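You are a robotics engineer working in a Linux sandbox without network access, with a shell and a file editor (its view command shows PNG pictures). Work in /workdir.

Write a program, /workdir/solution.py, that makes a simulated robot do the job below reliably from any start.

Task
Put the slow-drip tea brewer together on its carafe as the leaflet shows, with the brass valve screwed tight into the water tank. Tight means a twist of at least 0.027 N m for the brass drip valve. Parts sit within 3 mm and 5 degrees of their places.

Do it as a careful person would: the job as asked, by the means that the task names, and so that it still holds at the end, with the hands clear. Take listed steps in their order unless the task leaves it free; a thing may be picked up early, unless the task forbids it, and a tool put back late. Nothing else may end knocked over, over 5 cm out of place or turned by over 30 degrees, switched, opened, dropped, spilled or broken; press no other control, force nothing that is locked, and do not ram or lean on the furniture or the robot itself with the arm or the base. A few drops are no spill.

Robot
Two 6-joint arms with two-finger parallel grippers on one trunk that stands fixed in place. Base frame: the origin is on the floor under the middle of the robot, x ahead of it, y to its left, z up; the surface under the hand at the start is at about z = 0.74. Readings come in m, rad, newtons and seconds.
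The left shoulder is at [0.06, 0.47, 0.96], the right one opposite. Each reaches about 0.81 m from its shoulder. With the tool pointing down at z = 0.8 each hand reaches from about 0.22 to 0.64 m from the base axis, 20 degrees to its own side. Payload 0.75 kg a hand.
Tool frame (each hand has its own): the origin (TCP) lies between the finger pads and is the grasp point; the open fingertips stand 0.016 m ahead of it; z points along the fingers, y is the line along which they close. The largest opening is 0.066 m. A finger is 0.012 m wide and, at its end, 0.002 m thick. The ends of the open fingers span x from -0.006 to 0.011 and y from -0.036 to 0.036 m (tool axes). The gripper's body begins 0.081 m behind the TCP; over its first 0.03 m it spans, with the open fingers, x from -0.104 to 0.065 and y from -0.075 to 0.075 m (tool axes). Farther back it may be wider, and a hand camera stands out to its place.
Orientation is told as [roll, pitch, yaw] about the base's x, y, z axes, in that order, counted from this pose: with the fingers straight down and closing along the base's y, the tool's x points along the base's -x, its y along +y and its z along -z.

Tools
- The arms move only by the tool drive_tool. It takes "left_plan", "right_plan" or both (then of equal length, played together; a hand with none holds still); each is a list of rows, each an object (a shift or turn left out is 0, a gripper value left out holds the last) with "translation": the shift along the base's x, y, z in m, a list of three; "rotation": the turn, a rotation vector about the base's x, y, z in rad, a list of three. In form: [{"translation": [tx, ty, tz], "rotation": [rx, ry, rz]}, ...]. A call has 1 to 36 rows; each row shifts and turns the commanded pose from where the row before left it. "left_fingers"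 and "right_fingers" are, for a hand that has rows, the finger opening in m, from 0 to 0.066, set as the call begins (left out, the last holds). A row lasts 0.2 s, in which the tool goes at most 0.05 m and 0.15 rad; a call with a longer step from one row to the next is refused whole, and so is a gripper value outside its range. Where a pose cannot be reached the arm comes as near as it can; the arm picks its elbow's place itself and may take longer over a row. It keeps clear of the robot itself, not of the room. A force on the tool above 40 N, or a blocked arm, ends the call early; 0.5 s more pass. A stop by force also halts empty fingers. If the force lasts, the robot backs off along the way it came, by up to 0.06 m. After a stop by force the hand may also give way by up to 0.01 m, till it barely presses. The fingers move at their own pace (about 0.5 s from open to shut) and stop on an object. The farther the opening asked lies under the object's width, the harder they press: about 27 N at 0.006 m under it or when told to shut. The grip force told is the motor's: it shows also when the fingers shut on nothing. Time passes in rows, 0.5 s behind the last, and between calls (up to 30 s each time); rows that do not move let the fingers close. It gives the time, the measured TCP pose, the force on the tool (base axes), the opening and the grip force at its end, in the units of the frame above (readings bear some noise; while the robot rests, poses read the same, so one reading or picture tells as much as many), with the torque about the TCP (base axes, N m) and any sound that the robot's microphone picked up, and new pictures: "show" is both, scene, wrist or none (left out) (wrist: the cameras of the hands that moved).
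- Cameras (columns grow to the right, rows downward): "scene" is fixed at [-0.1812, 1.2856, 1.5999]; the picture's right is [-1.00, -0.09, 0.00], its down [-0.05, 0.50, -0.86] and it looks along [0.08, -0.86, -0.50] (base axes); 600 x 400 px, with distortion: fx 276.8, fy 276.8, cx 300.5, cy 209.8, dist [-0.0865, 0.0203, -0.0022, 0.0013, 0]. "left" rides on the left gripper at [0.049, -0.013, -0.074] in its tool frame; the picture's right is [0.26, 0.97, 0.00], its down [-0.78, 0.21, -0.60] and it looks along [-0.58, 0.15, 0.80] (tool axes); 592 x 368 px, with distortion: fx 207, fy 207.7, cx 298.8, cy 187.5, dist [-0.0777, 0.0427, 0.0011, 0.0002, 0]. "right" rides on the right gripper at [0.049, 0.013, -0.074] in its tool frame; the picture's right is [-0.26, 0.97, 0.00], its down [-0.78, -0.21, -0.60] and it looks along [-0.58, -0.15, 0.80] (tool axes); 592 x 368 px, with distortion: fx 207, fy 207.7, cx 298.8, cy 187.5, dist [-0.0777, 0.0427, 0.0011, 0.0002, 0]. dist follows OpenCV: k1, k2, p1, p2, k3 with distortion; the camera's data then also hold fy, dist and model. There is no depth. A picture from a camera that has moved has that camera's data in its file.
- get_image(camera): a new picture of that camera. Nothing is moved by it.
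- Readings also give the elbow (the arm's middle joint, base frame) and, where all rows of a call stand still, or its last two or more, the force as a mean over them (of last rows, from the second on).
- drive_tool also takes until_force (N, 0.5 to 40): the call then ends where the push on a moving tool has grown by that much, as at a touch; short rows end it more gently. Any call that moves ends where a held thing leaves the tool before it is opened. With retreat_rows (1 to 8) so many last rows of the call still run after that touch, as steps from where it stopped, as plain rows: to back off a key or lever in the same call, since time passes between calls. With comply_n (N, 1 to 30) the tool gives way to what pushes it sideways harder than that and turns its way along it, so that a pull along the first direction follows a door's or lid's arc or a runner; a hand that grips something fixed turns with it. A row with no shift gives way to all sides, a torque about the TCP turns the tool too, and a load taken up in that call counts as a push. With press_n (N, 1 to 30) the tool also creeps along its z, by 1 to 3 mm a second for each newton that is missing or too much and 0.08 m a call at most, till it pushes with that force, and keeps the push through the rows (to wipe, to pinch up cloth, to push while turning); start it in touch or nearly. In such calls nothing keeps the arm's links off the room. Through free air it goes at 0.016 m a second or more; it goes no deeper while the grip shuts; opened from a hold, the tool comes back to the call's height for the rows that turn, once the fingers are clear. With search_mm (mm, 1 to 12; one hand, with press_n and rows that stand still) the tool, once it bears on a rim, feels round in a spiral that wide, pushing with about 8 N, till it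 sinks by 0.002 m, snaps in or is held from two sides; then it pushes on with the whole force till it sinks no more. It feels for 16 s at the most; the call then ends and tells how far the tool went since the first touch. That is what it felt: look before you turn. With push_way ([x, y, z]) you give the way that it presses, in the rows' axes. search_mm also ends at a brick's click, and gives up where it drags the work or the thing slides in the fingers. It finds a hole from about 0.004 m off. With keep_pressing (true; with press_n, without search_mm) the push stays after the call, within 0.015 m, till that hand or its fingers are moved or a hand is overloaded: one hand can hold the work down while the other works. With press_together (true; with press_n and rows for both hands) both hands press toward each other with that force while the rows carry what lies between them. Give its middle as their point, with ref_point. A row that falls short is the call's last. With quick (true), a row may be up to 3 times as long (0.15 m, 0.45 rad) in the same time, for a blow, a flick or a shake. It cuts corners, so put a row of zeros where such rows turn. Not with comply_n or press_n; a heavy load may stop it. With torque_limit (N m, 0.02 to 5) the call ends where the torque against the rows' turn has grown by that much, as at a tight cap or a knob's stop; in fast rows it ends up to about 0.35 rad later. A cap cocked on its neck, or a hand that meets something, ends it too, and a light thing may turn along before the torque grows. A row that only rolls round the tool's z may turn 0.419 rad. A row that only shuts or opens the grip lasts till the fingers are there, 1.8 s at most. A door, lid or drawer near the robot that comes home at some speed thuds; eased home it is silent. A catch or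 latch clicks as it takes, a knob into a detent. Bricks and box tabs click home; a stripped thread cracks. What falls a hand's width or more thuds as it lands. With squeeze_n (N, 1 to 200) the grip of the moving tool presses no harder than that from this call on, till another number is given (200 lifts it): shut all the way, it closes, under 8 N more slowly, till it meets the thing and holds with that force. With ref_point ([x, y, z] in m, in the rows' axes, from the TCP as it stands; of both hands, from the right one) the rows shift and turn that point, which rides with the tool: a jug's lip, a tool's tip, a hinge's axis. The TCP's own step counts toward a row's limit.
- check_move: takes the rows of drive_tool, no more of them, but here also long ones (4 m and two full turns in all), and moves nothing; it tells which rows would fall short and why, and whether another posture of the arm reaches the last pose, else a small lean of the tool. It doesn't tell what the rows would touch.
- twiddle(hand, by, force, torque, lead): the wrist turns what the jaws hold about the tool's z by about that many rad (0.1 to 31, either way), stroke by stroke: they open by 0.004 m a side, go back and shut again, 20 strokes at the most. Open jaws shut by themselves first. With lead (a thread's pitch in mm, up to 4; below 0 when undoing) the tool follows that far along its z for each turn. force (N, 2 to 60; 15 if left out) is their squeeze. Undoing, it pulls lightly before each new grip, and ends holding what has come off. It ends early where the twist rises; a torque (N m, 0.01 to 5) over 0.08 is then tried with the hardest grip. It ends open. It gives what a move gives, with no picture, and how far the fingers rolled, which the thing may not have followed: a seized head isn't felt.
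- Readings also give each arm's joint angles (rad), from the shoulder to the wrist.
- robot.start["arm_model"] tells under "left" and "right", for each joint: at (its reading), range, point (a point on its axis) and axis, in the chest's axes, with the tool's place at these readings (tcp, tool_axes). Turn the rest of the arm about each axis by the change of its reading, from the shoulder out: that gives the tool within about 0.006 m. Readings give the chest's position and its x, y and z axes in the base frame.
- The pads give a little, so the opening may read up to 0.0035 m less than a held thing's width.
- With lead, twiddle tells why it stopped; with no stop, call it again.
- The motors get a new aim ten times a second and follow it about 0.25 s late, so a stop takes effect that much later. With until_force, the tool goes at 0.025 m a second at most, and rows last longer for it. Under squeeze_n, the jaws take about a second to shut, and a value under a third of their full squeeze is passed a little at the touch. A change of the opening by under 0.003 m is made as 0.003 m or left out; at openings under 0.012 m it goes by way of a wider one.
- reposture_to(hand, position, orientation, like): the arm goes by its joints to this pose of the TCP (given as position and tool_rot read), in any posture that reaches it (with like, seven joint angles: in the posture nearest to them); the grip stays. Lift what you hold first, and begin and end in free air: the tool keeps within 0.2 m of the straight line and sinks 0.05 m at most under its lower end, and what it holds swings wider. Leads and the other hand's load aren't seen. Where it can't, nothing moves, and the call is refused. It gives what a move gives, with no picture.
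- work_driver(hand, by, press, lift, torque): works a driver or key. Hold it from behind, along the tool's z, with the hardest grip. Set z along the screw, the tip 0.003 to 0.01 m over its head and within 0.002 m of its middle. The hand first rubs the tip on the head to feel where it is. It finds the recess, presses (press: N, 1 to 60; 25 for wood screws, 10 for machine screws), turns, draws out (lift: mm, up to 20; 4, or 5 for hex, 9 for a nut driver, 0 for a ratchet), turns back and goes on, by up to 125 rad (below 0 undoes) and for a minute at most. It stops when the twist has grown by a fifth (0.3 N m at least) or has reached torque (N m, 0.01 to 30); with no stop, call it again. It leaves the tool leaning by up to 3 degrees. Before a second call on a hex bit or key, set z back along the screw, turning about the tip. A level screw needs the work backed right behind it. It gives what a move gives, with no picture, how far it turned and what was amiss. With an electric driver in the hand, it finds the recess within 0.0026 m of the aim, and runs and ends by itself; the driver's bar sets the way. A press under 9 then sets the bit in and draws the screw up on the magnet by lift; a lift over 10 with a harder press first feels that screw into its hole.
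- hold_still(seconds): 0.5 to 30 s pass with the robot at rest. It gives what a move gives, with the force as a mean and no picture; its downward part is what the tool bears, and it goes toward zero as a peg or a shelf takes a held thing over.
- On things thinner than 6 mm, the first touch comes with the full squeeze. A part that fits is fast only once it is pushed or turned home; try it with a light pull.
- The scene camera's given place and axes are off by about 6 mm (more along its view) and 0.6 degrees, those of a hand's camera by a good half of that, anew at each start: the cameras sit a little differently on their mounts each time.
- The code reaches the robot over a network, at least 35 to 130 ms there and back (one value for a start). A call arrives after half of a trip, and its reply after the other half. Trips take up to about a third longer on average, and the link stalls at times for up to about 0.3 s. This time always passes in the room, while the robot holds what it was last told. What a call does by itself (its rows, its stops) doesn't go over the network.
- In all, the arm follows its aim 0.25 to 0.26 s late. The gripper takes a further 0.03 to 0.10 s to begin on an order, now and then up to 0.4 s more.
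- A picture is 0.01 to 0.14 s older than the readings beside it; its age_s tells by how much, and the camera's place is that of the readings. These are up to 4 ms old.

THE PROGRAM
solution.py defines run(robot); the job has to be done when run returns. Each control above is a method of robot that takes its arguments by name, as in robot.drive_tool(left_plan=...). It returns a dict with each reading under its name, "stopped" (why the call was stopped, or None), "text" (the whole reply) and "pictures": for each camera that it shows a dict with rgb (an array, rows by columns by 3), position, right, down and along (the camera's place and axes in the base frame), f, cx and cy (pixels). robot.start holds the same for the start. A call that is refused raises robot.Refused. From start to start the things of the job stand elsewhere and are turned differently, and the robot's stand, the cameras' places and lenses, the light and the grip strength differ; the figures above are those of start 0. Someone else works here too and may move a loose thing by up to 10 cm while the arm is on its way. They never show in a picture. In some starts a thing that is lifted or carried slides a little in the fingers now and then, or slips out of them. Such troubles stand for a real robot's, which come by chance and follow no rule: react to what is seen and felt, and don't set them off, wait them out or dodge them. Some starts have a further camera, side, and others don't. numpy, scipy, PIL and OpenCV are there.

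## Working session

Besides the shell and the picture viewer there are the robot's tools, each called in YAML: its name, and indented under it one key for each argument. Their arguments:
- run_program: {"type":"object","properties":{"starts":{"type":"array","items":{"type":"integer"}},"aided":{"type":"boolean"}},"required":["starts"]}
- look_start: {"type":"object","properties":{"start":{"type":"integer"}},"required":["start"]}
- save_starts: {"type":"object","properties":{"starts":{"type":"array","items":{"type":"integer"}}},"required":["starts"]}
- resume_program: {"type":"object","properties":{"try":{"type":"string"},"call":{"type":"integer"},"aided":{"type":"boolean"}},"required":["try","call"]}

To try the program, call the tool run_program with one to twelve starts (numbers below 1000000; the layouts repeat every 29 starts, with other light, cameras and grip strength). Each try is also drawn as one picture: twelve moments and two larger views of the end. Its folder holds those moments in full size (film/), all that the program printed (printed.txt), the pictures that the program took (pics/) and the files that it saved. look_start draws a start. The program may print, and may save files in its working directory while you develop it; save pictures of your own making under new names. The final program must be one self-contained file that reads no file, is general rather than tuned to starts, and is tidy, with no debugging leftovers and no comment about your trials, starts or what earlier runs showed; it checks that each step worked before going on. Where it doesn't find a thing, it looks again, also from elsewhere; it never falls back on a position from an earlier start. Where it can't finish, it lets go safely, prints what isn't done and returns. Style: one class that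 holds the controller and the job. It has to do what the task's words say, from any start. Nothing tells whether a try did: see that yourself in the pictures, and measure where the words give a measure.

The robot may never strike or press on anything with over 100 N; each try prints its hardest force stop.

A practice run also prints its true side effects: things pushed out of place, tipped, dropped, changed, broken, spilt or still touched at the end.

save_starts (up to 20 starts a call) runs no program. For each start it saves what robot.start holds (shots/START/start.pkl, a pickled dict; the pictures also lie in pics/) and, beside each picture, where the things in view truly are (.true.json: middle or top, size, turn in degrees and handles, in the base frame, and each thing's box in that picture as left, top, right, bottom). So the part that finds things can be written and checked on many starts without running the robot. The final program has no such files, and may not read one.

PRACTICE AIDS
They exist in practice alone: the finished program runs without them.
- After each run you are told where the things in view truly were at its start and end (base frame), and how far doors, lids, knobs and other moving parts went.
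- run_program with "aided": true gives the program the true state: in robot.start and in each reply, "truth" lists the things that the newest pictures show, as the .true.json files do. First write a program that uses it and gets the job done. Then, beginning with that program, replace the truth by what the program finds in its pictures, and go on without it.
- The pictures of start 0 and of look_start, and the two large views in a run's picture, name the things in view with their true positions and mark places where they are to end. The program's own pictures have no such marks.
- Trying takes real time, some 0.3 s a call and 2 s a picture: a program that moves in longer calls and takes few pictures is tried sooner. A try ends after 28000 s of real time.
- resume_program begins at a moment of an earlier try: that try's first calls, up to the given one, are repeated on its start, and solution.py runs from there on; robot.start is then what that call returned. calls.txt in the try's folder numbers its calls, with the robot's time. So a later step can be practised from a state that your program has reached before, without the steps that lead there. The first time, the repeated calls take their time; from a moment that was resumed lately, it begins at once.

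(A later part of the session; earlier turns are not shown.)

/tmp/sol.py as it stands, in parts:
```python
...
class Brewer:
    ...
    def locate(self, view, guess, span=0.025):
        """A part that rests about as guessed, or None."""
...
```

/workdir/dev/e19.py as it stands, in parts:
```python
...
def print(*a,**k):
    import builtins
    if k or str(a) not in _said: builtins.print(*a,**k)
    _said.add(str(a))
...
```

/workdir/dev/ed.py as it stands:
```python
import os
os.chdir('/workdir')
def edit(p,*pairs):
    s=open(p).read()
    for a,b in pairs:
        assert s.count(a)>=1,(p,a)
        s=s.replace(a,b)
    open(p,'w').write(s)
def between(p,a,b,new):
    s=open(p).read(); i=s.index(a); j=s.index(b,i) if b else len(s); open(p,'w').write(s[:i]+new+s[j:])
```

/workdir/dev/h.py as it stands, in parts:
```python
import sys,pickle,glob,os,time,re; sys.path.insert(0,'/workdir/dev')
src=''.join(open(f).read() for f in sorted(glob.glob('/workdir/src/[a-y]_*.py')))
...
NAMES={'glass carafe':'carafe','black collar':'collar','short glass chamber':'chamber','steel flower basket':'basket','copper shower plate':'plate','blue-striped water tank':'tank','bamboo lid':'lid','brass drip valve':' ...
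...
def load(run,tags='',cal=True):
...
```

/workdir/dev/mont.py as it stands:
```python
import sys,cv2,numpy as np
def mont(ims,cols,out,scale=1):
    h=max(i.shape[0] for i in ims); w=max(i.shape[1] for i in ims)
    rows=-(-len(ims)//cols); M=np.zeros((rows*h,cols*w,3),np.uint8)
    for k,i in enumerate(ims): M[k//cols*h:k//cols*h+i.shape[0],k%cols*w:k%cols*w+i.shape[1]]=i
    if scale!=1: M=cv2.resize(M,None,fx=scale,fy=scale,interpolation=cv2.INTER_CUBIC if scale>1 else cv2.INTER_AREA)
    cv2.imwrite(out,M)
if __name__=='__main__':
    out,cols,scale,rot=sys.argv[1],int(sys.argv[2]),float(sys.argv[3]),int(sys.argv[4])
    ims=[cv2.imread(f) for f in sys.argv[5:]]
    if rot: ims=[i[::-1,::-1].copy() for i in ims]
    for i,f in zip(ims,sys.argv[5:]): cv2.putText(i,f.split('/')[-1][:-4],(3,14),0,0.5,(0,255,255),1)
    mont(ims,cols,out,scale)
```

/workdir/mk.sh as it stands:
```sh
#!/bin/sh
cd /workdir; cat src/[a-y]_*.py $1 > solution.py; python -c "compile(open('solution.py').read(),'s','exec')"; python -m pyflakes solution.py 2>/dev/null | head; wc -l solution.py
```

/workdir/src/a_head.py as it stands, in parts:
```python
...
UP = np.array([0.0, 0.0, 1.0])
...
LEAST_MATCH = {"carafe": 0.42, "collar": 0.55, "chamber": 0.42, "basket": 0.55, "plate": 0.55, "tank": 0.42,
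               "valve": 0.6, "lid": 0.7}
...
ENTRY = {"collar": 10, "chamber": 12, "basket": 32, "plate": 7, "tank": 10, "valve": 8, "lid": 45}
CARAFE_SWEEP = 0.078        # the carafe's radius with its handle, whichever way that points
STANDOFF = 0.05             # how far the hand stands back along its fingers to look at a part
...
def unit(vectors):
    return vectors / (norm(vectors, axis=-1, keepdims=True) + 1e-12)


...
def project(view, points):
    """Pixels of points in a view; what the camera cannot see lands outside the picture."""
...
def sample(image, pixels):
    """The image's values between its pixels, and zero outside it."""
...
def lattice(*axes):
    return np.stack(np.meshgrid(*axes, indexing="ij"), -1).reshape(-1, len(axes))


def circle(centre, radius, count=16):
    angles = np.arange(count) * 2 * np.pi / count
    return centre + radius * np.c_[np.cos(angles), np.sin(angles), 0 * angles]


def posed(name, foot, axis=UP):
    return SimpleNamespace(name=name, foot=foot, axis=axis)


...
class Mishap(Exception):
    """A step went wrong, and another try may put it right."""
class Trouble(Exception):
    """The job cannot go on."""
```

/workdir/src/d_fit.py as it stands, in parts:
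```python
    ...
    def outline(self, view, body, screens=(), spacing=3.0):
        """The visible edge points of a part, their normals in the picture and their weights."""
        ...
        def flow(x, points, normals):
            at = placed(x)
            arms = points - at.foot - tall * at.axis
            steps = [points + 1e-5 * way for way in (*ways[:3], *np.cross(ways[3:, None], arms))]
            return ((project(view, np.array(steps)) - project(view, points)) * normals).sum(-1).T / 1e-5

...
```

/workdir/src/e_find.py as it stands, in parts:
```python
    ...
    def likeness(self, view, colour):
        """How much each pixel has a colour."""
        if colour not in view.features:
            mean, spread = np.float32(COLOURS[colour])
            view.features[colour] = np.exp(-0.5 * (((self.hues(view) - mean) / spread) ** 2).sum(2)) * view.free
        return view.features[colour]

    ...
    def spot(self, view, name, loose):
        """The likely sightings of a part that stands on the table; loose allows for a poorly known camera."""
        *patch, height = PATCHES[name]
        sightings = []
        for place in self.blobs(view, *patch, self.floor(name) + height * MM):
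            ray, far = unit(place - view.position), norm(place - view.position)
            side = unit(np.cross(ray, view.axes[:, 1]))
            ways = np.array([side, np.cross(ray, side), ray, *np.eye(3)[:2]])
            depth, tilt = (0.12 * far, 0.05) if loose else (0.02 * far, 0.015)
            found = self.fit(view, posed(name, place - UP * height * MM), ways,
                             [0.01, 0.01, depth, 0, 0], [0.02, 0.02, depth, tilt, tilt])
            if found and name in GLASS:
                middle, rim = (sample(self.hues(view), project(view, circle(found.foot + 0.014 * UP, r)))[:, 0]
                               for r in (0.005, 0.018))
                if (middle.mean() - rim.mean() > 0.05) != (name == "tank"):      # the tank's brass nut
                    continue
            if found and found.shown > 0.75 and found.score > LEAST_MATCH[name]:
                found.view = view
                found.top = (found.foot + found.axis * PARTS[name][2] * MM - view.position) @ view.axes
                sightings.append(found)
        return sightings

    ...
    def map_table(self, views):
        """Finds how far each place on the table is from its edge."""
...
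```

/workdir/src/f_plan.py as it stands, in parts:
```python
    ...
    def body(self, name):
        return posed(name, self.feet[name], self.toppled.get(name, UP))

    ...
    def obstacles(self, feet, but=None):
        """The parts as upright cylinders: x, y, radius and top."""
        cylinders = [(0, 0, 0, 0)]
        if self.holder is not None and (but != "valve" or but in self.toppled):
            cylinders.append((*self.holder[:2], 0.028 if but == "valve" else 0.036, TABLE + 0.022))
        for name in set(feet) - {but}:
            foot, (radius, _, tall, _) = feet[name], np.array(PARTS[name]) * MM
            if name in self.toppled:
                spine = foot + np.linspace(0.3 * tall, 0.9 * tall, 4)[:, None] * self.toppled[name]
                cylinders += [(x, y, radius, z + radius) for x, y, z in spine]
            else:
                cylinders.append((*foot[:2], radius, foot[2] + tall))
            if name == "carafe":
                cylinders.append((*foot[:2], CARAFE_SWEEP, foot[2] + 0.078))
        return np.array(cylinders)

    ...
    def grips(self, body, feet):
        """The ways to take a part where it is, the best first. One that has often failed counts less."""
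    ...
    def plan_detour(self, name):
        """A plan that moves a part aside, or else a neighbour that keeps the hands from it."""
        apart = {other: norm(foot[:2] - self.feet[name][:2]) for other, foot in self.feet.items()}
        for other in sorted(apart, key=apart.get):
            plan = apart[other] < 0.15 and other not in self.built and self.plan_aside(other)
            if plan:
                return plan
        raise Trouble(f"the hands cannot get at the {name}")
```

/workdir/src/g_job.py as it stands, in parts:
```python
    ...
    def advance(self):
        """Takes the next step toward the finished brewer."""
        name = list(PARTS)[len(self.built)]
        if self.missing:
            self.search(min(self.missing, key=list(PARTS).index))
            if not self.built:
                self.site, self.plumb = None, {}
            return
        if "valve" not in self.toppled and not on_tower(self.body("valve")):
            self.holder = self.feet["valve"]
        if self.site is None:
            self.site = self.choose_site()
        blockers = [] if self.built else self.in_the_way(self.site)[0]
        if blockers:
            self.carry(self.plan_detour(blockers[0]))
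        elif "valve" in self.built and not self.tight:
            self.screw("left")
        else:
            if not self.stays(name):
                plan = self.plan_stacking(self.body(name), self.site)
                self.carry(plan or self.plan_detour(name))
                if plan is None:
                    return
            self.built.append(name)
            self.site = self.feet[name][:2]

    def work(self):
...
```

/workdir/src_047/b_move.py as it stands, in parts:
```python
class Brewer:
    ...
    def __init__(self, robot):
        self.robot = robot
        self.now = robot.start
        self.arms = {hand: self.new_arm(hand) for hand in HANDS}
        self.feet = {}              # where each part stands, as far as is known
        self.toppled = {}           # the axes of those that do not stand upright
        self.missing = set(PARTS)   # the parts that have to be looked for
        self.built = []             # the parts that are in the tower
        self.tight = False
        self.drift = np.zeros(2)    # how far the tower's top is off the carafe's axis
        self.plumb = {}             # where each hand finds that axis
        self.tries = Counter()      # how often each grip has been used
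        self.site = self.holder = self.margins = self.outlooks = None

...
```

```bash
cd /workdir; f(){ sed 's/array//g; s/  */ /g' | cut -c1-150; }; echo == 21; tail -7 runs/049_start21/say.txt | f; grep "PLAN" runs/049_start21/say.txt | tail -1 | f; echo == 24; grep -A1 "search valve" runs/049_start24/say.txt | grep "sight (" | f; grep "PLAN valve\|PLAN lid" runs/049_start24/say.txt | f; echo == 18; grep "PLAN chamber\|sight (\|back chamber\|locate chamber" runs/049_start18/say.txt | f | head -24
```

```text
== 21
 locate basket ('1.17', ([-7.6, 1.5, -1.4]), 'tilt 0.2')
226 #51 search basket left 0.1 0.0659
 sight ('0.59', ([474.6, 148.8, 761.2]), ([-1. , -0.2, 0.2]))
229 #52 search basket left 0.3 0.0659
 sight ('0.83', ([477. , 138.2, 759.5]), ([-0.9, 0.3, 0.2]))
232 #53 search basket left 0.11 0.0659
 sight ('0.60', ([474.4, 147.3, 759.9]), ([-1. , -0.1, 0.2]))
PLAN basket left 0 0.037 from [385.9 410.3 740. ] [0. 0. 1.] to [352.1 138.6 858. ] [0. 0. 1.]
== 24
 sight ('0.89', ([363.2, 291. , 752.3]), ([-0., -0., 1.]))
 sight ('0.66', ([359.7, 287.7, 752.7]), ([-0., -0., 1.]))
 sight ('0.55', ([352.6, 379.7, 748.9]), ([ 0.1, -1. , 0. ]))
 sight ('0.92', ([363.1, 291. , 751.8]), ([-0., -0., 1.]))
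 sight ('0.67', ([352.7, 378.2, 749.2]), ([ 0.1, -1. , 0. ]))
PLAN valve left 0 0.052 from [359.7 287.7 751. ] [0. 0. 1.] to [320.1 65.6 914.5] [0. 0. 1.]
PLAN lid left 0 0.060 from [472.1 307.1 740. ] [0. 0. 1.] to [500. 295. 740.] [0. 0. 1.]
PLAN lid left 0 0.060 from [473.7 301.1 740. ] [0. 0. 1.] to [500. 295. 740.] [0. 0. 1.]
== 18
 locate chamber ('1.24', ([-2.1, 0. , 0.3]), 'tilt 0.4')
 locate chamber ('1.24', ([-2.2, 0.1, 0.8]), 'tilt 0.5')
 sight ('0.57', ([ 350.9, -182.5, 767.8]), ([ 0.6, -0.8, 0. ]))
 sight ('0.51', ([ 352.8, -181.2, 767.9]), ([ 0.6, -0.8, 0. ]))
 sight ('0.67', ([384.2, 422. , 748.5]), ([ 0.1, -1. , 0. ])) ('0.63', ([394.3, 308.4, 747.9]), ([-0.1, 1. , 0. ]))
 sight ('0.68', ([394.9, 307.9, 748.7]), ([-0.1, 1. , 0. ]))
PLAN chamber right -0.8 0.042 from [ 352.8 -181.2 767.9] [ 0.6 -0.8 0. ] to [ 325. -205. 740.] [0. 0. 1.]
 locate chamber ('0.50', ([-21.3, 22.6, 34.4]), 'tilt 90.0')
 locate chamber ('0.40', ([-21.6, 21.3, 34.7]), 'tilt 90.0')
 sight ('0.58', ([ 350.8, -182.6, 767.4]), ([ 0.6, -0.8, 0. ])) ('0.45', ([331.3, 110. , 769.1]), ([-0., -1., 0.]))
 sight ('0.71', ([ 402. , -235. , 766.1]), ([-0.7, 0.7, 0. ])) ('0.70', ([ 401.7, -234.1, 766.8]), ([-0.7, 0.7, 0. ]))
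PLAN chamber right -0.8 0.042 from [ 401.7 -234.1 766.8] [-0.7 0.7 0. ] to [ 375. -255. 740.] [0. 0. 1.]
 locate chamber ('0.74', ([ 24.1, -31.6, 34.6]), 'tilt 90.0')
 locate chamber ('0.60', ([ 23.9, -31.9, 34.8]), 'tilt 90.0')
217 #51 back chamber right 0.75 0.0661 ('collar', [0.324, 0.064, 0.831], 0.818, 0, 114.0) ('chamber', [0.392, -0.253, 0.769], 0.74, 180, 163.0)
 locate chamber ('0.27', ([-15.3, -10. , 1.9]), 'tilt 3.1')
 sight ('0.64', ([ 391.9, -259.2, 754.9]), ([-0., 0., 1.]))
 sight ('0.66', ([ 392.5, -256.6, 758.4]), ([-0., 0., 1.]))
PLAN chamber right 0.3 0.051 from [ 392.5 -256.6 740. ] [0. 0. 1.] to [322.6 62.2 832. ] [0. 0. 1.]
 locate chamber ('0.25', ([22.3, 15.6, 2.1]), 'tilt 1.4')
 sight ('0.64', ([ 392.6, -258.6, 755.7]), ([-0., 0., 1.]))
 sight ('0.56', ([ 385.5, -253.7, 756. ]), ([0., 0., 1.]))
PLAN chamber right 0.3 0.051 from [ 385.5 -253.7 740. ] [0. 0. 1.] to [322.6 62.2 832. ] [0. 0. 1.]
 locate chamber ('0.49', ([ -1.6, 0.2, -13.3]), 'tilt 0.5')
```

```bash
cd /workdir && cat > /tmp/p.py <<'EOF'
import sys; sys.path.insert(0,'/workdir/dev')
from ed import *
edit('src/e_find.py',('''            if found and found.shown > 0.75 and found.score > LEAST_MATCH[name]:
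''','''            if found and name == "valve":
                beside = sample(self.likeness(view, "table"), project(view, circle(found.foot + 0.011 * UP, 0.018)))
                if beside.mean() > 0.3:         # no holder under it
                    continue
            if found and found.shown > 0.75 and found.score > LEAST_MATCH[name]:
'''))
edit('src/f_plan.py',('''cylinders.append((*foot[:2], CARAFE_SWEEP, foot[2] + 0.078))''','''cylinders.append((*foot[:2], self.berth, foot[2] + 0.078))'''),
('''        raise Trouble(f"the hands cannot get at the {name}")
''','''        if self.built and self.berth > CARAFE_BELLY:
            self.berth = CARAFE_BELLY
            raise Mishap(f"the {name} cannot be had without going close to the carafe")
        raise Trouble(f"the hands cannot get at the {name}")
'''))
edit('src/a_head.py',('''CARAFE_SWEEP =''','''CARAFE_BELLY = 0.045
CARAFE_SWEEP ='''))
edit('src/b_move.py',('''        self.site = self.holder''','''        self.berth = CARAFE_SWEEP   # how far the hands keep from the carafe's axis
        self.site = self.holder'''))
edit('src/g_job.py',('''            self.site = self.feet[name][:2]
''','''            self.site, self.berth = self.feet[name][:2], CARAFE_SWEEP
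'''))
EOF
python /tmp/p.py; cd dev; cat > q24.py <<'EOF'
from h import *
b,V=load('049_start21','^survey'); b.map_table(V)
_,W=load('049_start21','^search basket'); m=W[-1].meta; b.feet=dict(m['feet']); b.built=m['built']; b.site=b.feet['chamber'][:2]; b.holder=np.array([.457,.223,.751])
b.toppled['valve']=unit(np.array([-.66,-.75,0])); b.feet['basket']=np.array([.4744,.1473,.76]); b.toppled['basket']=unit(np.array([-.98,-.1,.16]))
for b.berth in CARAFE_SWEEP,CARAFE_BELLY:
    print([(g.hand[0],float(g.lean),round(float(g.merit),3)) for g in b.grips(b.body('basket'),b.feet)])
b.holder=np.array([.457,.323,.751]); b.feet['valve'][1]+=0.1
for b.berth in CARAFE_SWEEP,CARAFE_BELLY:
    print('holder away',[(g.hand[0],float(g.lean),round(float(g.merit),3)) for g in b.grips(b.body('basket'),b.feet)])
b,W=load('049_start24','^search valve'); print([[round(s.score,2) for s in b.spot(v,'valve',False)] for v in W])
for run in '047_start28','047_start120','047_start142','047_start114':
    b,V=load(run,'^survey'); print(run,sum(len(b.spot(v,'valve',False)) for v in V),sum(len(b.spot(v,'valve',True)) for v in V))
EOF
OMP_NUM_THREADS=1 timeout 500 python q24.py
```

```text
[]
[('l', -1.7, 0.037), ('l', -1.6, 0.036), ('l', -1.8, 0.035), ('l', -1.9, 0.029), ('l', 1.9, 0.029)]
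holder away []
holder away [('l', -1.8, 0.052), ('l', -1.9, 0.051), ('l', -1.7, 0.044), ('l', -2.0, 0.042), ('l', -1.6, 0.036), ('l', 1.9, 0.029), ('l', -2.1, 0.023)]
[[], [], [], [], [], []]
047_start28 1 1
047_start120 6 6
047_start142 5 5
047_start114 3 3
```

```bash
cd /workdir/dev; cat > q24.py <<'EOF'
from h import *
for run in ['047_start28','047_start100','047_start110','047_start114','047_start142','040_start16','040_start11']:
    b,V=load(run,'^survey'); o=[]
    for v in V:
        if 'valve' not in v.truth: continue
        r=b.locate(v,posed('valve',v.truth['valve']),0.01)
        if r and r.shown>0.75: o.append((round(float(r.score),2),round(float(sample(b.likeness(v,'table'),project(v,circle(r.foot+.011*UP,.018))).mean()),2),len(b.spot(v,'valve',False))))
    print(run,o)
EOF
OMP_NUM_THREADS=1 timeout 500 python q24.py
```

```text
bash: 10960 Killed                     OMP_NUM_THREADS=1 timeout 500 python q24.py
```

```bash
cd /workdir && cat > /tmp/p.py <<'EOF'
import sys; sys.path.insert(0,'/workdir/dev')
from ed import *
between('src/d_fit.py','''        points, normals, weights = self.outline(view, body, spacing=6)''','''        coarse = self''','''        points, normals, _ = self.outline(view, body, spacing=6)
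        inside = (abs(project(view, points) - view.centre) < 1.2 * view.centre).all(1)
        if inside.sum() < 10:
            return None
        pace = np.sqrt((flow(0 * spans, points[inside], normals[inside]) ** 2).mean(0))
        counts = np.minimum(np.round(spans * pace / 1.7), 30).astype(int)
        trials = lattice(*[np.arange(-n, n + 1) * span / max(n, 1) for n, span in zip(counts, spans)])
        points, normals, weights = self.outline(view, body, screens, spacing=6)
        if len(points) < 10:
            return None
''')
EOF
python /tmp/p.py; cd dev; OMP_NUM_THREADS=1 timeout 500 python q24.py
```

```text
047_start28 [(0.85, 0.0, 0), (0.95, 0.0, 0), (0.91, 0.0, 1), (0.99, 0.0, 0), (0.69, 0.0, 0), (1.07, 0.0, 0), (1.03, 0.0, 0), (1.04, 0.0, 0)]
047_start100 [(1.1, 0.0, 1), (1.02, 0.0, 1), (1.13, 0.0, 1), (1.03, 0.0, 1), (1.08, 0.0, 0)]
047_start110 [(0.85, 0.0, 1), (0.81, 0.0, 1), (0.77, 0.0, 0), (1.01, 0.0, 1), (1.16, 0.0, 1)]
047_start114 [(0.97, 0.0, 1), (0.97, 0.0, 1), (1.05, 0.0, 1), (0.92, 0.0, 0), (0.76, 0.0, 0)]
047_start142 [(0.77, 0.01, 1), (0.66, 0.01, 1), (0.9, 0.01, 1), (0.98, 0.01, 1), (1.12, 0.04, 1)]
040_start16 [(1.01, 0.01, 1), (0.99, 0.0, 1), (1.19, 0.01, 1), (1.21, 0.0, 1), (1.21, 0.0, 1), (0.94, 0.0, 0), (1.02, 0.01, 1), (1.05, 0.01, 1), (0.93, 0.01, 1)]
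040_start11 [(0.97, 0.0, 1), (0.96, 0.0, 1), (0.97, 0.0, 1), (1.12, 0.0, 1), (0.99, 0.0, 1), (0.94, 0.0, 1), (1.0, 0.0, 1), (0.93, 0.0, 1), (0.81, 0.0, 0)]
```

```bash
cd /workdir && ./mk.sh && rm -rf src_050 && cp -r src src_050 && cp solution.py solution_050.py.bak && awk 'length>120' solution.py | wc -l; grep -n "truth\|open(\|pickle" solution.py | head
```

```text
1540 solution.py
0
590:        spans in the search and by about doubts in truth."""
```

run_program:
  starts: [2000,2001,2002,2003,2004,2005,2006,2007,2008,2009,2010,2011]
  aided: false

```text
start 2000: the program ran to its end; ended at 507 s after 318 calls; force stops 0; side effects: none; picture: runs/050_start2000/film.png
truly, at the start (base frame, m): glass carafe middle [0.585, -0.141, 0.784], turned 61.0 degrees; black collar middle [0.421, -0.009, 0.753], turned 159.0 degrees; short glass chamber middle [0.315, -0.136, 0.769], turned 115.0 degrees; steel flower basket middle [0.569, 0.322, 0.763], turned 44.0 degrees; copper shower plate middle [0.417, -0.118, 0.75], turned 94.0 degrees; blue-striped water tank middle [0.478, -0.267, 0.775], turned 92.0 degrees; bamboo lid middle [0.565, 0.115, 0.749], turned 0.0 degrees; brass drip valve middle [0.468, 0.282, 0.803], turned -126.0 degrees; bamboo valve holder middle [0.468, 0.282, 0.751], turned -126.0 degrees
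truly, at the end (base frame, m): glass carafe middle [0.316, 0.134, 0.784], turned 96.0 degrees; black collar middle [0.319, 0.117, 0.831], turned 158.0 degrees; short glass chamber middle [0.319, 0.117, 0.861], turned 127.0 degrees; steel flower basket middle [0.319, 0.118, 0.881], turned 4.0 degrees; copper shower plate middle [0.319, 0.118, 0.907], turned 148.0 degrees; blue-striped water tank middle [0.32, 0.118, 0.943], turned 162.0 degrees; bamboo lid middle [0.32, 0.118, 0.98], turned -19.0 degrees; brass drip valve middle [0.32, 0.118, 0.963], turned -162.0 degrees
The brewer is put together and its valve is tight.

start 2001: the program ran to its end; ended at 613 s after 380 calls; force stops 0; side effects: none; picture: runs/050_start2001/film.png
truly, at the start (base frame, m): glass carafe middle [0.555, 0.169, 0.784], turned -106.0 degrees; black collar middle [0.411, 0.217, 0.753], turned -151.0 degrees; short glass chamber middle [0.583, 0.038, 0.769], turned 36.0 degrees; steel flower basket middle [0.52, 0.415, 0.763], turned -77.0 degrees; copper shower plate middle [0.292, -0.128, 0.75], turned -135.0 degrees; blue-striped water tank middle [0.343, -0.025, 0.775], turned 90.0 degrees; bamboo lid middle [0.289, 0.131, 0.749], turned -120.0 degrees; brass drip valve middle [0.314, 0.324, 0.803], turned -59.0 degrees; bamboo valve holder middle [0.314, 0.324, 0.751], turned -59.0 degrees
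truly, at the end (base frame, m): glass carafe middle [0.48, 0.303, 0.784], turned -96.0 degrees; black collar middle [0.481, 0.319, 0.831], turned -47.0 degrees; short glass chamber middle [0.48, 0.319, 0.861], turned 10.0 degrees; steel flower basket middle [0.481, 0.32, 0.881], turned -171.0 degrees; copper shower plate middle [0.481, 0.319, 0.907], turned -93.0 degrees; blue-striped water tank middle [0.481, 0.319, 0.943], turned 121.0 degrees; bamboo lid middle [0.481, 0.319, 0.98], turned -83.0 degrees; brass drip valve middle [0.481, 0.319, 0.964], turned -54.0 degrees; bamboo valve holder middle [0.314, 0.324, 0.751], turned -59.0 degrees
the basket has slipped out of the fingers; trying again
the chamber has slipped out of the fingers; trying again
The brewer is put together and its valve is tight.

start 2002: the program ran to its end; ended at 544 s after 367 calls; force stops 0; side effects: none; picture: runs/050_start2002/film.png
truly, at the start (base frame, m): glass carafe middle [0.467, 0.003, 0.784], turned -154.0 degrees; black collar middle [0.329, 0.117, 0.753], turned 15.0 degrees; short glass chamber middle [0.554, -0.357, 0.769], turned -103.0 degrees; steel flower basket middle [0.326, -0.142, 0.763], turned 138.0 degrees; copper shower plate middle [0.458, -0.24, 0.75], turned 141.0 degrees; blue-striped water tank middle [0.587, -0.19, 0.775], turned 87.0 degrees; bamboo lid middle [0.547, 0.181, 0.749], turned -65.0 degrees; brass drip valve middle [0.387, 0.248, 0.803], turned -110.0 degrees; bamboo valve holder middle [0.387, 0.248, 0.751], turned -110.0 degrees
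truly, at the end (base frame, m): glass carafe middle [0.305, 0.053, 0.784], turned -163.0 degrees; black collar middle [0.322, 0.057, 0.831], turned -61.0 degrees; short glass chamber middle [0.322, 0.058, 0.861], turned -53.0 degrees; steel flower basket middle [0.322, 0.059, 0.881], turned 148.0 degrees; copper shower plate middle [0.322, 0.058, 0.907], turned 175.0 degrees; blue-striped water tank middle [0.322, 0.058, 0.943], turned 115.0 degrees; bamboo lid middle [0.322, 0.058, 0.98], turned -92.0 degrees; brass drip valve middle [0.322, 0.058, 0.963], turned -140.0 degrees
the plate is not where it was; trying again
The brewer is put together and its valve is tight.

start 2003: the program ran to its end; ended at 532 s after 324 calls; force stops 0; side effects: none; picture: runs/050_start2003/film.png
truly, at the start (base frame, m): glass carafe middle [0.451, -0.157, 0.784], turned 41.0 degrees; black collar middle [0.485, 0.119, 0.753], turned -68.0 degrees; short glass chamber middle [0.401, -0.029, 0.769], turned -32.0 degrees; steel flower basket middle [0.605, 0.124, 0.763], turned -62.0 degrees; copper shower plate middle [0.407, -0.286, 0.75], turned 55.0 degrees; blue-striped water tank middle [0.664, -0.266, 0.775], turned 92.0 degrees; bamboo lid middle [0.548, 0.343, 0.749], turned 4.0 degrees; brass drip valve middle [0.559, 0.24, 0.803], turned -97.0 degrees; bamboo valve holder middle [0.559, 0.24, 0.751], turned -97.0 degrees
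truly, at the end (base frame, m): glass carafe middle [0.372, 0.107, 0.784], turned 64.0 degrees; black collar middle [0.364, 0.092, 0.831], turned -133.0 degrees; short glass chamber middle [0.364, 0.093, 0.861], turned -48.0 degrees; steel flower basket middle [0.364, 0.093, 0.881], turned -85.0 degrees; copper shower plate middle [0.364, 0.092, 0.907], turned 42.0 degrees; blue-striped water tank middle [0.365, 0.092, 0.943], turned -8.0 degrees; bamboo lid middle [0.366, 0.091, 0.98], turned -6.0 degrees; brass drip valve middle [0.365, 0.092, 0.963], turned 93.0 degrees; pink-capped rose tube middle [0.234, 0.831, 0.798], turned 20.0 degrees; blue-capped pea flower tube middle [0.178, 0.831, 0.798], turned -25.0 degrees; yellow-capped chamomile tube middle [0.122, 0.831, 0.798], turned -7.0 degrees
The brewer is put together and its valve is tight.

start 2004: the program ran to its end; ended at 537 s after 338 calls; force stops 0; side effects: none; picture: runs/050_start2004/film.png
truly, at the start (base frame, m): glass carafe middle [0.484, -0.081, 0.784], turned -86.0 degrees; black collar middle [0.47, 0.347, 0.753], turned -63.0 degrees; short glass chamber middle [0.485, -0.357, 0.769], turned -111.0 degrees; steel flower basket middle [0.54, 0.076, 0.763], turned 160.0 degrees; copper shower plate middle [0.598, -0.186, 0.75], turned -162.0 degrees; blue-striped water tank middle [0.446, 0.062, 0.775], turned 162.0 degrees; bamboo lid middle [0.543, 0.222, 0.749], turned 22.0 degrees; brass drip valve middle [0.417, 0.157, 0.803], turned -78.0 degrees; bamboo valve holder middle [0.417, 0.157, 0.751], turned -78.0 degrees
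truly, at the end (base frame, m): glass carafe middle [0.331, 0.047, 0.784], turned -65.0 degrees; black collar middle [0.323, 0.062, 0.831], turned -107.0 degrees; short glass chamber middle [0.323, 0.062, 0.861], turned -78.0 degrees; steel flower basket middle [0.323, 0.061, 0.881], turned 132.0 degrees; copper shower plate middle [0.323, 0.06, 0.907], turned -128.0 degrees; blue-striped water tank middle [0.323, 0.061, 0.943], turned 124.0 degrees; bamboo lid middle [0.323, 0.061, 0.98], turned -6.0 degrees; brass drip valve middle [0.323, 0.061, 0.963], turned -158.0 degrees
the chamber is not where it was; trying again
The brewer is put together and its valve is tight.

start 2005: the program ran to its end; ended at 540 s after 358 calls; force stops 0; side effects: none; picture: runs/050_start2005/film.png
truly, at the start (base frame, m): glass carafe middle [0.425, 0.039, 0.784], turned -88.0 degrees; black collar middle [0.43, 0.211, 0.753], turned 9.0 degrees; short glass chamber middle [0.457, -0.274, 0.769], turned -82.0 degrees; steel flower basket middle [0.552, 0.11, 0.763], turned -57.0 degrees; copper shower plate middle [0.583, -0.129, 0.75], turned 13.0 degrees; blue-striped water tank middle [0.285, 0.15, 0.775], turned -129.0 degrees; bamboo lid middle [0.32, 0.291, 0.749], turned 166.0 degrees; brass drip valve middle [0.467, 0.297, 0.803], turned -94.0 degrees; bamboo valve holder middle [0.467, 0.297, 0.751], turned -94.0 degrees
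truly, at the end (base frame, m): glass carafe middle [0.277, 0.023, 0.784], turned -103.0 degrees; black collar middle [0.282, 0.039, 0.831], turned 17.0 degrees; short glass chamber middle [0.283, 0.039, 0.861], turned -41.0 degrees; steel flower basket middle [0.282, 0.04, 0.881], turned -85.0 degrees; copper shower plate middle [0.281, 0.04, 0.907], turned 44.0 degrees; blue-striped water tank middle [0.281, 0.039, 0.943], turned -147.0 degrees; bamboo lid middle [0.28, 0.039, 0.98], turned 138.0 degrees; brass drip valve middle [0.281, 0.039, 0.963], turned -144.0 degrees; bamboo valve holder middle [0.467, 0.297, 0.751], turned -94.0 degrees
The brewer is put together and its valve is tight.

start 2006: the program ran to its end; ended at 518 s after 336 calls; force stops 0; side effects: none; picture: runs/050_start2006/film.png
truly, at the start (base frame, m): glass carafe middle [0.313, 0.006, 0.784], turned 69.0 degrees; black collar middle [0.415, 0.243, 0.753], turned 7.0 degrees; short glass chamber middle [0.487, 0.039, 0.769], turned 169.0 degrees; steel flower basket middle [0.594, 0.312, 0.763], turned -119.0 degrees; copper shower plate middle [0.442, -0.182, 0.75], turned -1.0 degrees; blue-striped water tank middle [0.581, -0.107, 0.775], turned 93.0 degrees; bamboo lid middle [0.418, 0.143, 0.749], turned 160.0 degrees; brass drip valve middle [0.29, 0.313, 0.803], turned -53.0 degrees; bamboo valve holder middle [0.29, 0.313, 0.751], turned -53.0 degrees
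truly, at the end (base frame, m): glass carafe middle [0.284, 0.102, 0.784], turned 71.0 degrees; black collar middle [0.278, 0.087, 0.831], turned -6.0 degrees; short glass chamber middle [0.279, 0.087, 0.861], turned 154.0 degrees; steel flower basket middle [0.278, 0.087, 0.881], turned -165.0 degrees; copper shower plate middle [0.278, 0.088, 0.907], turned 35.0 degrees; blue-striped water tank middle [0.278, 0.088, 0.943], turned -12.0 degrees; bamboo lid middle [0.277, 0.087, 0.98], turned 106.0 degrees; brass drip valve middle [0.278, 0.088, 0.963], turned 146.0 degrees; bamboo valve holder middle [0.289, 0.313, 0.751], turned -53.0 degrees
The brewer is put together and its valve is tight.

start 2007: the program ran to its end; ended at 625 s after 406 calls; force stops 0; side effects: none; picture: runs/050_start2007/film.png
truly, at the start (base frame, m): glass carafe middle [0.571, 0.313, 0.784], turned -36.0 degrees; black collar middle [0.405, 0.031, 0.753], turned -130.0 degrees; short glass chamber middle [0.597, 0.085, 0.769], turned 103.0 degrees; steel flower basket middle [0.347, 0.166, 0.763], turned 27.0 degrees; copper shower plate middle [0.544, -0.095, 0.75], turned 159.0 degrees; blue-striped water tank middle [0.497, 0.056, 0.775], turned 166.0 degrees; bamboo lid middle [0.417, 0.321, 0.749], turned 74.0 degrees; brass drip valve middle [0.309, 0.377, 0.803], turned -98.0 degrees; bamboo valve holder middle [0.309, 0.377, 0.751], turned -98.0 degrees
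truly, at the end (base frame, m): glass carafe middle [0.552, 0.341, 0.784], turned -34.0 degrees; black collar middle [0.539, 0.351, 0.831], turned -147.0 degrees; short glass chamber middle [0.539, 0.352, 0.861], turned 120.0 degrees; steel flower basket middle [0.538, 0.351, 0.881], turned 52.0 degrees; copper shower plate middle [0.539, 0.351, 0.907], turned -173.0 degrees; blue-striped water tank middle [0.539, 0.351, 0.943], turned 51.0 degrees; bamboo lid middle [0.538, 0.351, 0.98], turned -61.0 degrees; brass drip valve middle [0.539, 0.351, 0.963], turned 125.0 degrees; bamboo valve holder middle [0.309, 0.377, 0.751], turned -98.0 degrees
the tank is not where it was; trying again
The brewer is put together and its valve is tight.

start 2008: the program ran to its end; ended at 550 s after 357 calls; force stops 0; side effects: none; picture: runs/050_start2008/film.png
truly, at the start (base frame, m): glass carafe middle [0.451, 0.217, 0.784], turned 109.0 degrees; black collar middle [0.406, 0.044, 0.753], turned 19.0 degrees; short glass chamber middle [0.475, -0.083, 0.769], turned 138.0 degrees; steel flower basket middle [0.66, 0.272, 0.763], turned 158.0 degrees; copper shower plate middle [0.445, -0.223, 0.75], turned -130.0 degrees; blue-striped water tank middle [0.647, -0.054, 0.775], turned -154.0 degrees; bamboo lid middle [0.371, 0.405, 0.749], turned -71.0 degrees; brass drip valve middle [0.558, 0.457, 0.803], turned -119.0 degrees; bamboo valve holder middle [0.558, 0.457, 0.751], turned -119.0 degrees
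truly, at the end (base frame, m): glass carafe middle [0.365, 0.107, 0.784], turned 92.0 degrees; black collar middle [0.366, 0.089, 0.831], turned -59.0 degrees; short glass chamber middle [0.366, 0.089, 0.861], turned 155.0 degrees; steel flower basket middle [0.365, 0.089, 0.881], turned 125.0 degrees; copper shower plate middle [0.365, 0.09, 0.907], turned -69.0 degrees; blue-striped water tank middle [0.365, 0.09, 0.943], turned -137.0 degrees; bamboo lid middle [0.365, 0.089, 0.98], turned -111.0 degrees; brass drip valve middle [0.365, 0.09, 0.963], turned -166.0 degrees; bamboo valve holder middle [0.558, 0.457, 0.751], turned -119.0 degrees
the collar is not where it was; trying again
The brewer is put together and its valve is tight.

start 2009: the program ran to its end; ended at 608 s after 416 calls; force stops 0; side effects: none; picture: runs/050_start2009/film.png
truly, at the start (base frame, m): glass carafe middle [0.731, 0.293, 0.784], turned 6.0 degrees; black collar middle [0.466, 0.149, 0.753], turned -111.0 degrees; short glass chamber middle [0.471, -0.179, 0.769], turned -85.0 degrees; steel flower basket middle [0.44, 0.029, 0.763], turned -8.0 degrees; copper shower plate middle [0.407, -0.052, 0.75], turned -7.0 degrees; blue-striped water tank middle [0.581, -0.343, 0.775], turned 119.0 degrees; bamboo lid middle [0.519, 0.256, 0.749], turned -44.0 degrees; brass drip valve middle [0.586, 0.382, 0.803], turned -83.0 degrees
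truly, at the end (base frame, m): glass carafe middle [0.479, 0.293, 0.784], turned -35.0 degrees; black collar middle [0.464, 0.302, 0.831], turned -65.0 degrees; steel flower basket middle [0.463, 0.302, 0.881], turned 21.0 degrees; copper shower plate middle [0.463, 0.302, 0.907], turned 10.0 degrees; blue-striped water tank middle [0.463, 0.301, 0.943], turned 90.0 degrees; bamboo lid middle [0.462, 0.3, 0.98], turned 175.0 degrees; brass drip valve middle [0.463, 0.301, 0.963], turned -166.0 degrees
The brewer is put together and its valve is tight.

start 2010: the program ran to its end; ended at 501 s after 320 calls; force stops 0; side effects: none; picture: runs/050_start2010/film.png
truly, at the start (base frame, m): glass carafe middle [0.319, -0.106, 0.784], turned -101.0 degrees; black collar middle [0.48, 0.226, 0.753], turned -6.0 degrees; short glass chamber middle [0.504, -0.258, 0.769], turned -136.0 degrees; steel flower basket middle [0.366, 0.106, 0.763], turned -76.0 degrees; copper shower plate middle [0.521, 0.08, 0.75], turned -96.0 degrees; blue-striped water tank middle [0.453, -0.028, 0.775], turned -6.0 degrees; bamboo lid middle [0.63, 0.115, 0.749], turned -166.0 degrees; brass drip valve middle [0.524, 0.311, 0.803], turned -122.0 degrees; bamboo valve holder middle [0.524, 0.311, 0.751], turned -122.0 degrees
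truly, at the end (base frame, m): glass carafe middle [0.314, 0.094, 0.784], turned -91.0 degrees; black collar middle [0.314, 0.11, 0.831], turned 60.0 degrees; short glass chamber middle [0.315, 0.11, 0.861], turned -96.0 degrees; steel flower basket middle [0.314, 0.11, 0.881], turned -82.0 degrees; copper shower plate middle [0.314, 0.111, 0.907], turned -110.0 degrees; blue-striped water tank middle [0.313, 0.111, 0.943], turned -14.0 degrees; bamboo lid middle [0.313, 0.111, 0.98], turned 172.0 degrees; brass drip valve middle [0.313, 0.111, 0.963], turned -163.0 degrees
The brewer is put together and its valve is tight.

start 2011: the program ran to its end; ended at 584 s after 372 calls; force stops 0; side effects: none; picture: runs/050_start2011/film.png
truly, at the start (base frame, m): glass carafe middle [0.57, 0.119, 0.784], turned -64.0 degrees; black collar middle [0.337, 0.198, 0.753], turned -63.0 degrees; short glass chamber middle [0.354, -0.075, 0.769], turned -107.0 degrees; steel flower basket middle [0.549, -0.027, 0.763], turned 110.0 degrees; copper shower plate middle [0.308, -0.175, 0.75], turned 3.0 degrees; blue-striped water tank middle [0.365, 0.04, 0.775], turned 28.0 degrees; bamboo lid middle [0.537, 0.379, 0.749], turned 70.0 degrees; brass drip valve middle [0.44, 0.32, 0.803], turned -53.0 degrees; bamboo valve holder middle [0.44, 0.32, 0.751], turned -53.0 degrees; leaflet middle [0.794, 0.094, 0.873], turned -93.0 degrees
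truly, at the end (base frame, m): glass carafe middle [0.38, 0.154, 0.784], turned -75.0 degrees; black collar middle [0.377, 0.169, 0.831], turned -34.0 degrees; short glass chamber middle [0.377, 0.169, 0.861], turned -82.0 degrees; steel flower basket middle [0.376, 0.17, 0.881], turned 132.0 degrees; copper shower plate middle [0.376, 0.17, 0.907], turned 25.0 degrees; blue-striped water tank middle [0.375, 0.17, 0.943], turned -48.0 degrees; bamboo lid middle [0.375, 0.17, 0.98], turned 38.0 degrees; brass drip valve middle [0.375, 0.17, 0.964], turned 160.0 degrees; bamboo valve holder middle [0.44, 0.32, 0.751], turned -53.0 degrees
the collar is not where it was; trying again
The brewer is put together and its valve is tight.
```

```bash
cd /workdir && ls runs/050_start2001 runs/050_start2001/pics | head -20; ls runs/050_start2001/pics | tail -3; tail -n 3 runs/050_start2001/calls.txt | cut -c1-250; grep -n "torque_limit" runs/050_start20{01,11,00}/calls.txt | cut -c1-220; echo; grep stroke runs/043_start25/say.txt | cut -c1-70
```

```text
runs/050_start2001:
calls.txt
film
film.png
pics
printed.txt
solution.py

runs/050_start2001/pics:
000_left.json
000_left.png
000_right.json
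000_right.png
000_scene.json
000_scene.png
000_side.json
000_side.png
007_left.json
007_left.png
011_left.json
413_left.png
419_left.json
419_left.png
378 609.0 s drive_tool
379 609.1 s get_image
380 613.0 s drive_tool

      stroke 4 (np.float64(4.964111067293847), False) moves [-0.1 -0.2
      stroke 4 (np.float64(4.967862393255102), False) moves [ 0.1  0. 
      stroke 4 (np.float64(2.6966964917559095), True) moves [-0.  -0.1
      stroke 10 (np.float64(0.022588224186513628), True) moves [ 0.2  
```

```bash
cd /workdir/dev && cat > q25.py <<'EOF'
from h import *
for p in sorted(glob.glob('/workdir/runs/04[0379]_start*/log.pkl')):
    run=p.split('/')[-2]; log=pickle.load(open(p,'rb'))[0]; rel=[]; zs=[]
    for t,c,r,l,*x in log:
        T={NAMES.get(q['name']):q for q in r.get('truth',[])}
        if t.startswith('knob') and 'valve' in T and 'tank' in T:
            rel.append(T['valve']['yaw']-T['tank']['yaw']); zs.append((T['valve']['centre'][2],T['valve']['foot_top_z'][1]))
    if rel: print(run,[int((a-b)%360) for a,b in zip(rel,rel[1:])],'total',int(sum((a-b+20)%360-20 for a,b in zip(rel,rel[1:]))),zs[-1])
EOF
OMP_NUM_THREADS=1 timeout 300 python q25.py
```

```text
040_start1 [288, 285, 147] total 720 (0.963, 1.015)
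040_start11 [282, 285, 152] total 719 (0.963, 1.015)
040_start13 [285, 295, 139] total 719 (0.963, 1.015)
040_start15 [282, 279, 158] total 719 (0.963, 1.015)
040_start16 [283, 285, 151] total 719 (0.963, 1.015)
040_start17 [289, 291, 140] total 720 (0.963, 1.016)
040_start18 [286, 285, 146] total 717 (0.964, 1.016)
040_start19 [291, 291, 137] total 719 (0.963, 1.015)
040_start3 [285, 290, 145] total 720 (0.963, 1.015)
040_start4 [291, 284, 145] total 720 (0.963, 1.015)
040_start50 [287, 296, 137] total 720 (0.963, 1.015)
040_start55 [285, 284, 151] total 720 (0.963, 1.015)
043_start22 [290, 287, 143, 0, 0] total 720 (0.963, 1.015)
043_start25 [284, 285, 152, 357] total 718 (0.964, 1.016)
043_start26 [283, 285, 151, 0, 0] total 719 (0.963, 1.015)
047_start100 [287, 300, 133, 359] total 719 (0.963, 1.015)
047_start110 [294, 288, 136, 2, 359, 0, 0] total 719 (0.963, 1.015)
047_start114 [285, 283, 151, 0, 0] total 719 (0.963, 1.015)
047_start120 [285, 283, 151, 0, 1] total 720 (0.963, 1.015)
047_start127 [281, 285, 153, 1, 0] total 720 (0.963, 1.015)
047_start142 [286, 283, 150, 1, 0] total 720 (0.963, 1.015)
047_start143 [291, 282, 148, 0, 359] total 720 (0.963, 1.015)
047_start150 [290, 290, 140, 0] total 720 (0.963, 1.015)
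047_start157 [288, 285, 147, 0, 0] total 720 (0.963, 1.015)
047_start28 [285, 284, 150, 1, 359, 0, 1] total 720 (0.963, 1.015)
049_start19 [293, 291, 136, 0] total 720 (0.963, 1.015)
049_start27 [288, 277, 154, 0, 0] total 719 (0.963, 1.015)
```

```bash
cd /workdir/dev && cat > q25.py <<'EOF'
from h import *
for run in ['043_start25','040_start18','047_start110','047_start28','047_start100']:
    log=pickle.load(open(f'/workdir/runs/{run}/log.pkl','rb'))[0]; o=[]; on=False
    for t,c,r,l,*x in log:
        T={NAMES.get(q['name']):q for q in r.get('truth',[])}
        on|=t.startswith('back valve') and T.get('valve',{}).get('centre',[0,0,0])[2]>0.9
        if on and 'valve' in T and 'tank' in T:
            v,k=T['valve'],T['tank']; o.append('%s %d-%d=%d t%d/%d %d'%(t[:4],v['yaw'],k['yaw'],(v['yaw']-k['yaw'])%360,v['tilt'],k['tilt'],round(v['centre'][2]*1e3)-900))
    print(run,' | '.join(o))
print(T['valve'])
EOF
OMP_NUM_THREADS=1 timeout 300 python q25.py; grep -h stroke ../runs/040_start18/say.txt | cut -c1-60; ls /workdir; ls /workdir/*.md /workdir/notes* 2>/dev/null
```

```text
043_start25 back -30-59=271 t0/0 66 | knob -30-59=271 t0/0 66 | knob 45-58=347 t0/0 65 | knob 120-58=62 t0/0 64 | knob -34-56=270 t0/0 63 | knob -34-53=273 t0/0 64 | pick -34-53=273 t0/0 64 | pick -34-53=273 t0/0 64 | asid -34-53=273 t0/0 64 | near -34-53=273 t0/0 64 | back -34-53=273 t0/0 64
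040_start18 back 141-28=113 t0/0 66 | knob 141-28=113 t0/0 66 | knob -146-27=187 t0/0 65 | knob -71-27=262 t0/0 64 | knob 134-18=116 t0/0 64 | pick 132-18=114 t0/0 63 | pick 132-18=114 t0/0 63 | asid 132-18=114 t0/0 63 | near 132-18=114 t0/0 63 | back 132-18=114 t0/0 63
047_start110 back -77-78=205 t0/0 66 | knob -77-78=205 t0/0 66 | knob -12-77=271 t0/0 65 | knob 60-77=343 t0/0 64 | knob -90-63=207 t0/0 63 | knob -91-64=205 t0/0 63 | knob -90-64=206 t0/0 63 | knob -90-64=206 t0/0 63 | knob -91-63=206 t0/0 63 | pick -91-63=206 t0/0 63 | pick -91-63=206 t0/0 63 | asid -91-63=206 t0/0 63 | near -91-63=206 t0/0 63 | back -91-63=206 t0/0 63
047_start28 back -155-167=38 t0/0 66 | knob -155-167=38 t0/0 66 | knob -81-166=113 t0/0 65 | knob -6-165=189 t0/0 64 | knob -169-152=39 t0/0 64 | knob -170-152=38 t0/0 63 | knob -169-152=39 t0/0 63 | knob -169-152=39 t0/0 63 | knob -170-152=38 t0/0 63 | pick -170-152=38 t0/0 63 | pick -170-152=38 t0/0 63 | asid -170-152=38 t0/0 63 | near -170-152=38 t0/0 63 | back -170-152=38 t0/0 63
047_start100 back -151--148=357 t0/0 66 | knob -151--148=357 t0/0 66 | knob -78--148=70 t0/0 65 | knob -7--137=130 t0/0 64 | knob -142--139=357 t0/0 63 | knob -141--139=358 t0/0 63 | pick -141--139=358 t0/0 63 | sear -141--139=358 t0/0 63 | sear -141--139=358 t0/0 63 | pick -141--139=358 t0/0 63 | pick -141--139=358 t0/0 63 | asid -141--139=358 t0/0 63 | near -141--139=358 t0/0 63 | back -141--139=358 t0/0 63
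{'name': 'brass drip valve', 'centre': [0.273, 0.088, 0.963], 'size': [0.016, 0.016, 0.104], 'yaw': -141.0, 'tilt': 0, 'foot_top_z': [0.911, 1.015]}
      stroke 4 (np.float64(4.9950970401560575), False) moves
      stroke 4 (np.float64(4.990738747122927), False) moves 
      stroke 4 (np.float64(2.716497118812423), True) moves [
      stroke 10 (np.float64(0.13138258151291282), True) move
dev
lay.py
mk.sh
pics
runs
shots
solution.py
solution_050.py.bak
src
src_033
src_040
src_047
src_050
start0
```

```bash
cd /workdir && grep -l "torque\|twiddle" dev/*.py | tr '\n' ' '; echo; for f in $(grep -l "torque\|twiddle" dev/e*.py | grep -v e19 | tail -3); do echo "--- $f"; cut -c1-220 $f | head -28; done; grep -h "stroke 1[012]" runs/04[0379]_start*/say.txt | sed 's/np.float64//' | awk '{print substr($3,3,5), $4}' | sort -n | tr '\n' ' '
```

```text
dev/e14.py dev/e19.py dev/x10.py dev/x3.py dev/x5.py dev/x6.py dev/x7.py 
--- dev/e14.py
import pickle
np.set_printoptions(suppress=True,precision=1,linewidth=200)
NAMES={'glass carafe':'carafe','black collar':'collar','short glass chamber':'chamber','steel flower basket':'basket','copper shower plate':'plate','blue-striped water tank':'tank','bamboo lid':'lid','brass drip valve':'
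def truthpos(r):
    o={}
    for t in r['truth']:
        if t['name'] in NAMES:
            n=NAMES[t['name']]; o[n]=np.array([t['centre'][0],t['centre'][1],t['foot_top_z'][0]])
            if n=='carafe': a=np.radians(t['yaw']); o[n]-=0.0165*np.array([np.cos(a),np.sin(a),0])
    return o
def say(*a): print(*a,file=open('say.txt','a'))
class Tap:
    def __init__(s,r): s.r=r; s.start=r.start; s.Refused=r.Refused; s.n=0
    def __getattr__(s,k):
        def f(**a):
            s.n+=1; s.last=getattr(s.r,k)(**a)
            odd=[kk+': '+str(v)[:120] for kk,v in s.last.items() if 'reach' in kk or 'sound' in kk or (kk=='stopped' and v)]
            if odd: print('  call',s.n,k,odd)
            return s.last
        return f
class Aided(Brewer):
    log=[]
    def look(s,h,tag=''):
        v=Brewer.look(s,h); r=s.robot.last; v.truth=truthpos(r); v.raw={NAMES.get(t['name']):t for t in r['truth']}
        s.log.append((tag,h,r,{k:x for k,x in s.now.items() if k not in('pictures','text','truth')})); return v
    def tell(s,v,n): t=v.raw.get(n); return t and (t['centre'],t['foot_top_z'],t['tilt'])
    def survey(s):
        s.feet={n:f for n,f in truthpos(s.robot.start).items()}; V=[]
0.015 True) 0.021 True) 0.022 True) 0.022 True) 0.022 True) 0.022 True) 0.023 True) 0.027 True) 0.036 True) 0.042 True) 0.046 True) 0.061 True) 0.062 True) 0.065 True) 0.092 True) 0.109 True) 0.123 True) 0.123 True) 0.125 True) 0.131 True) 0.146 True) 0.152 True) 0.174 True) 0.240 True) 0.253 True) 0.253 True) 0.356 True) 
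```

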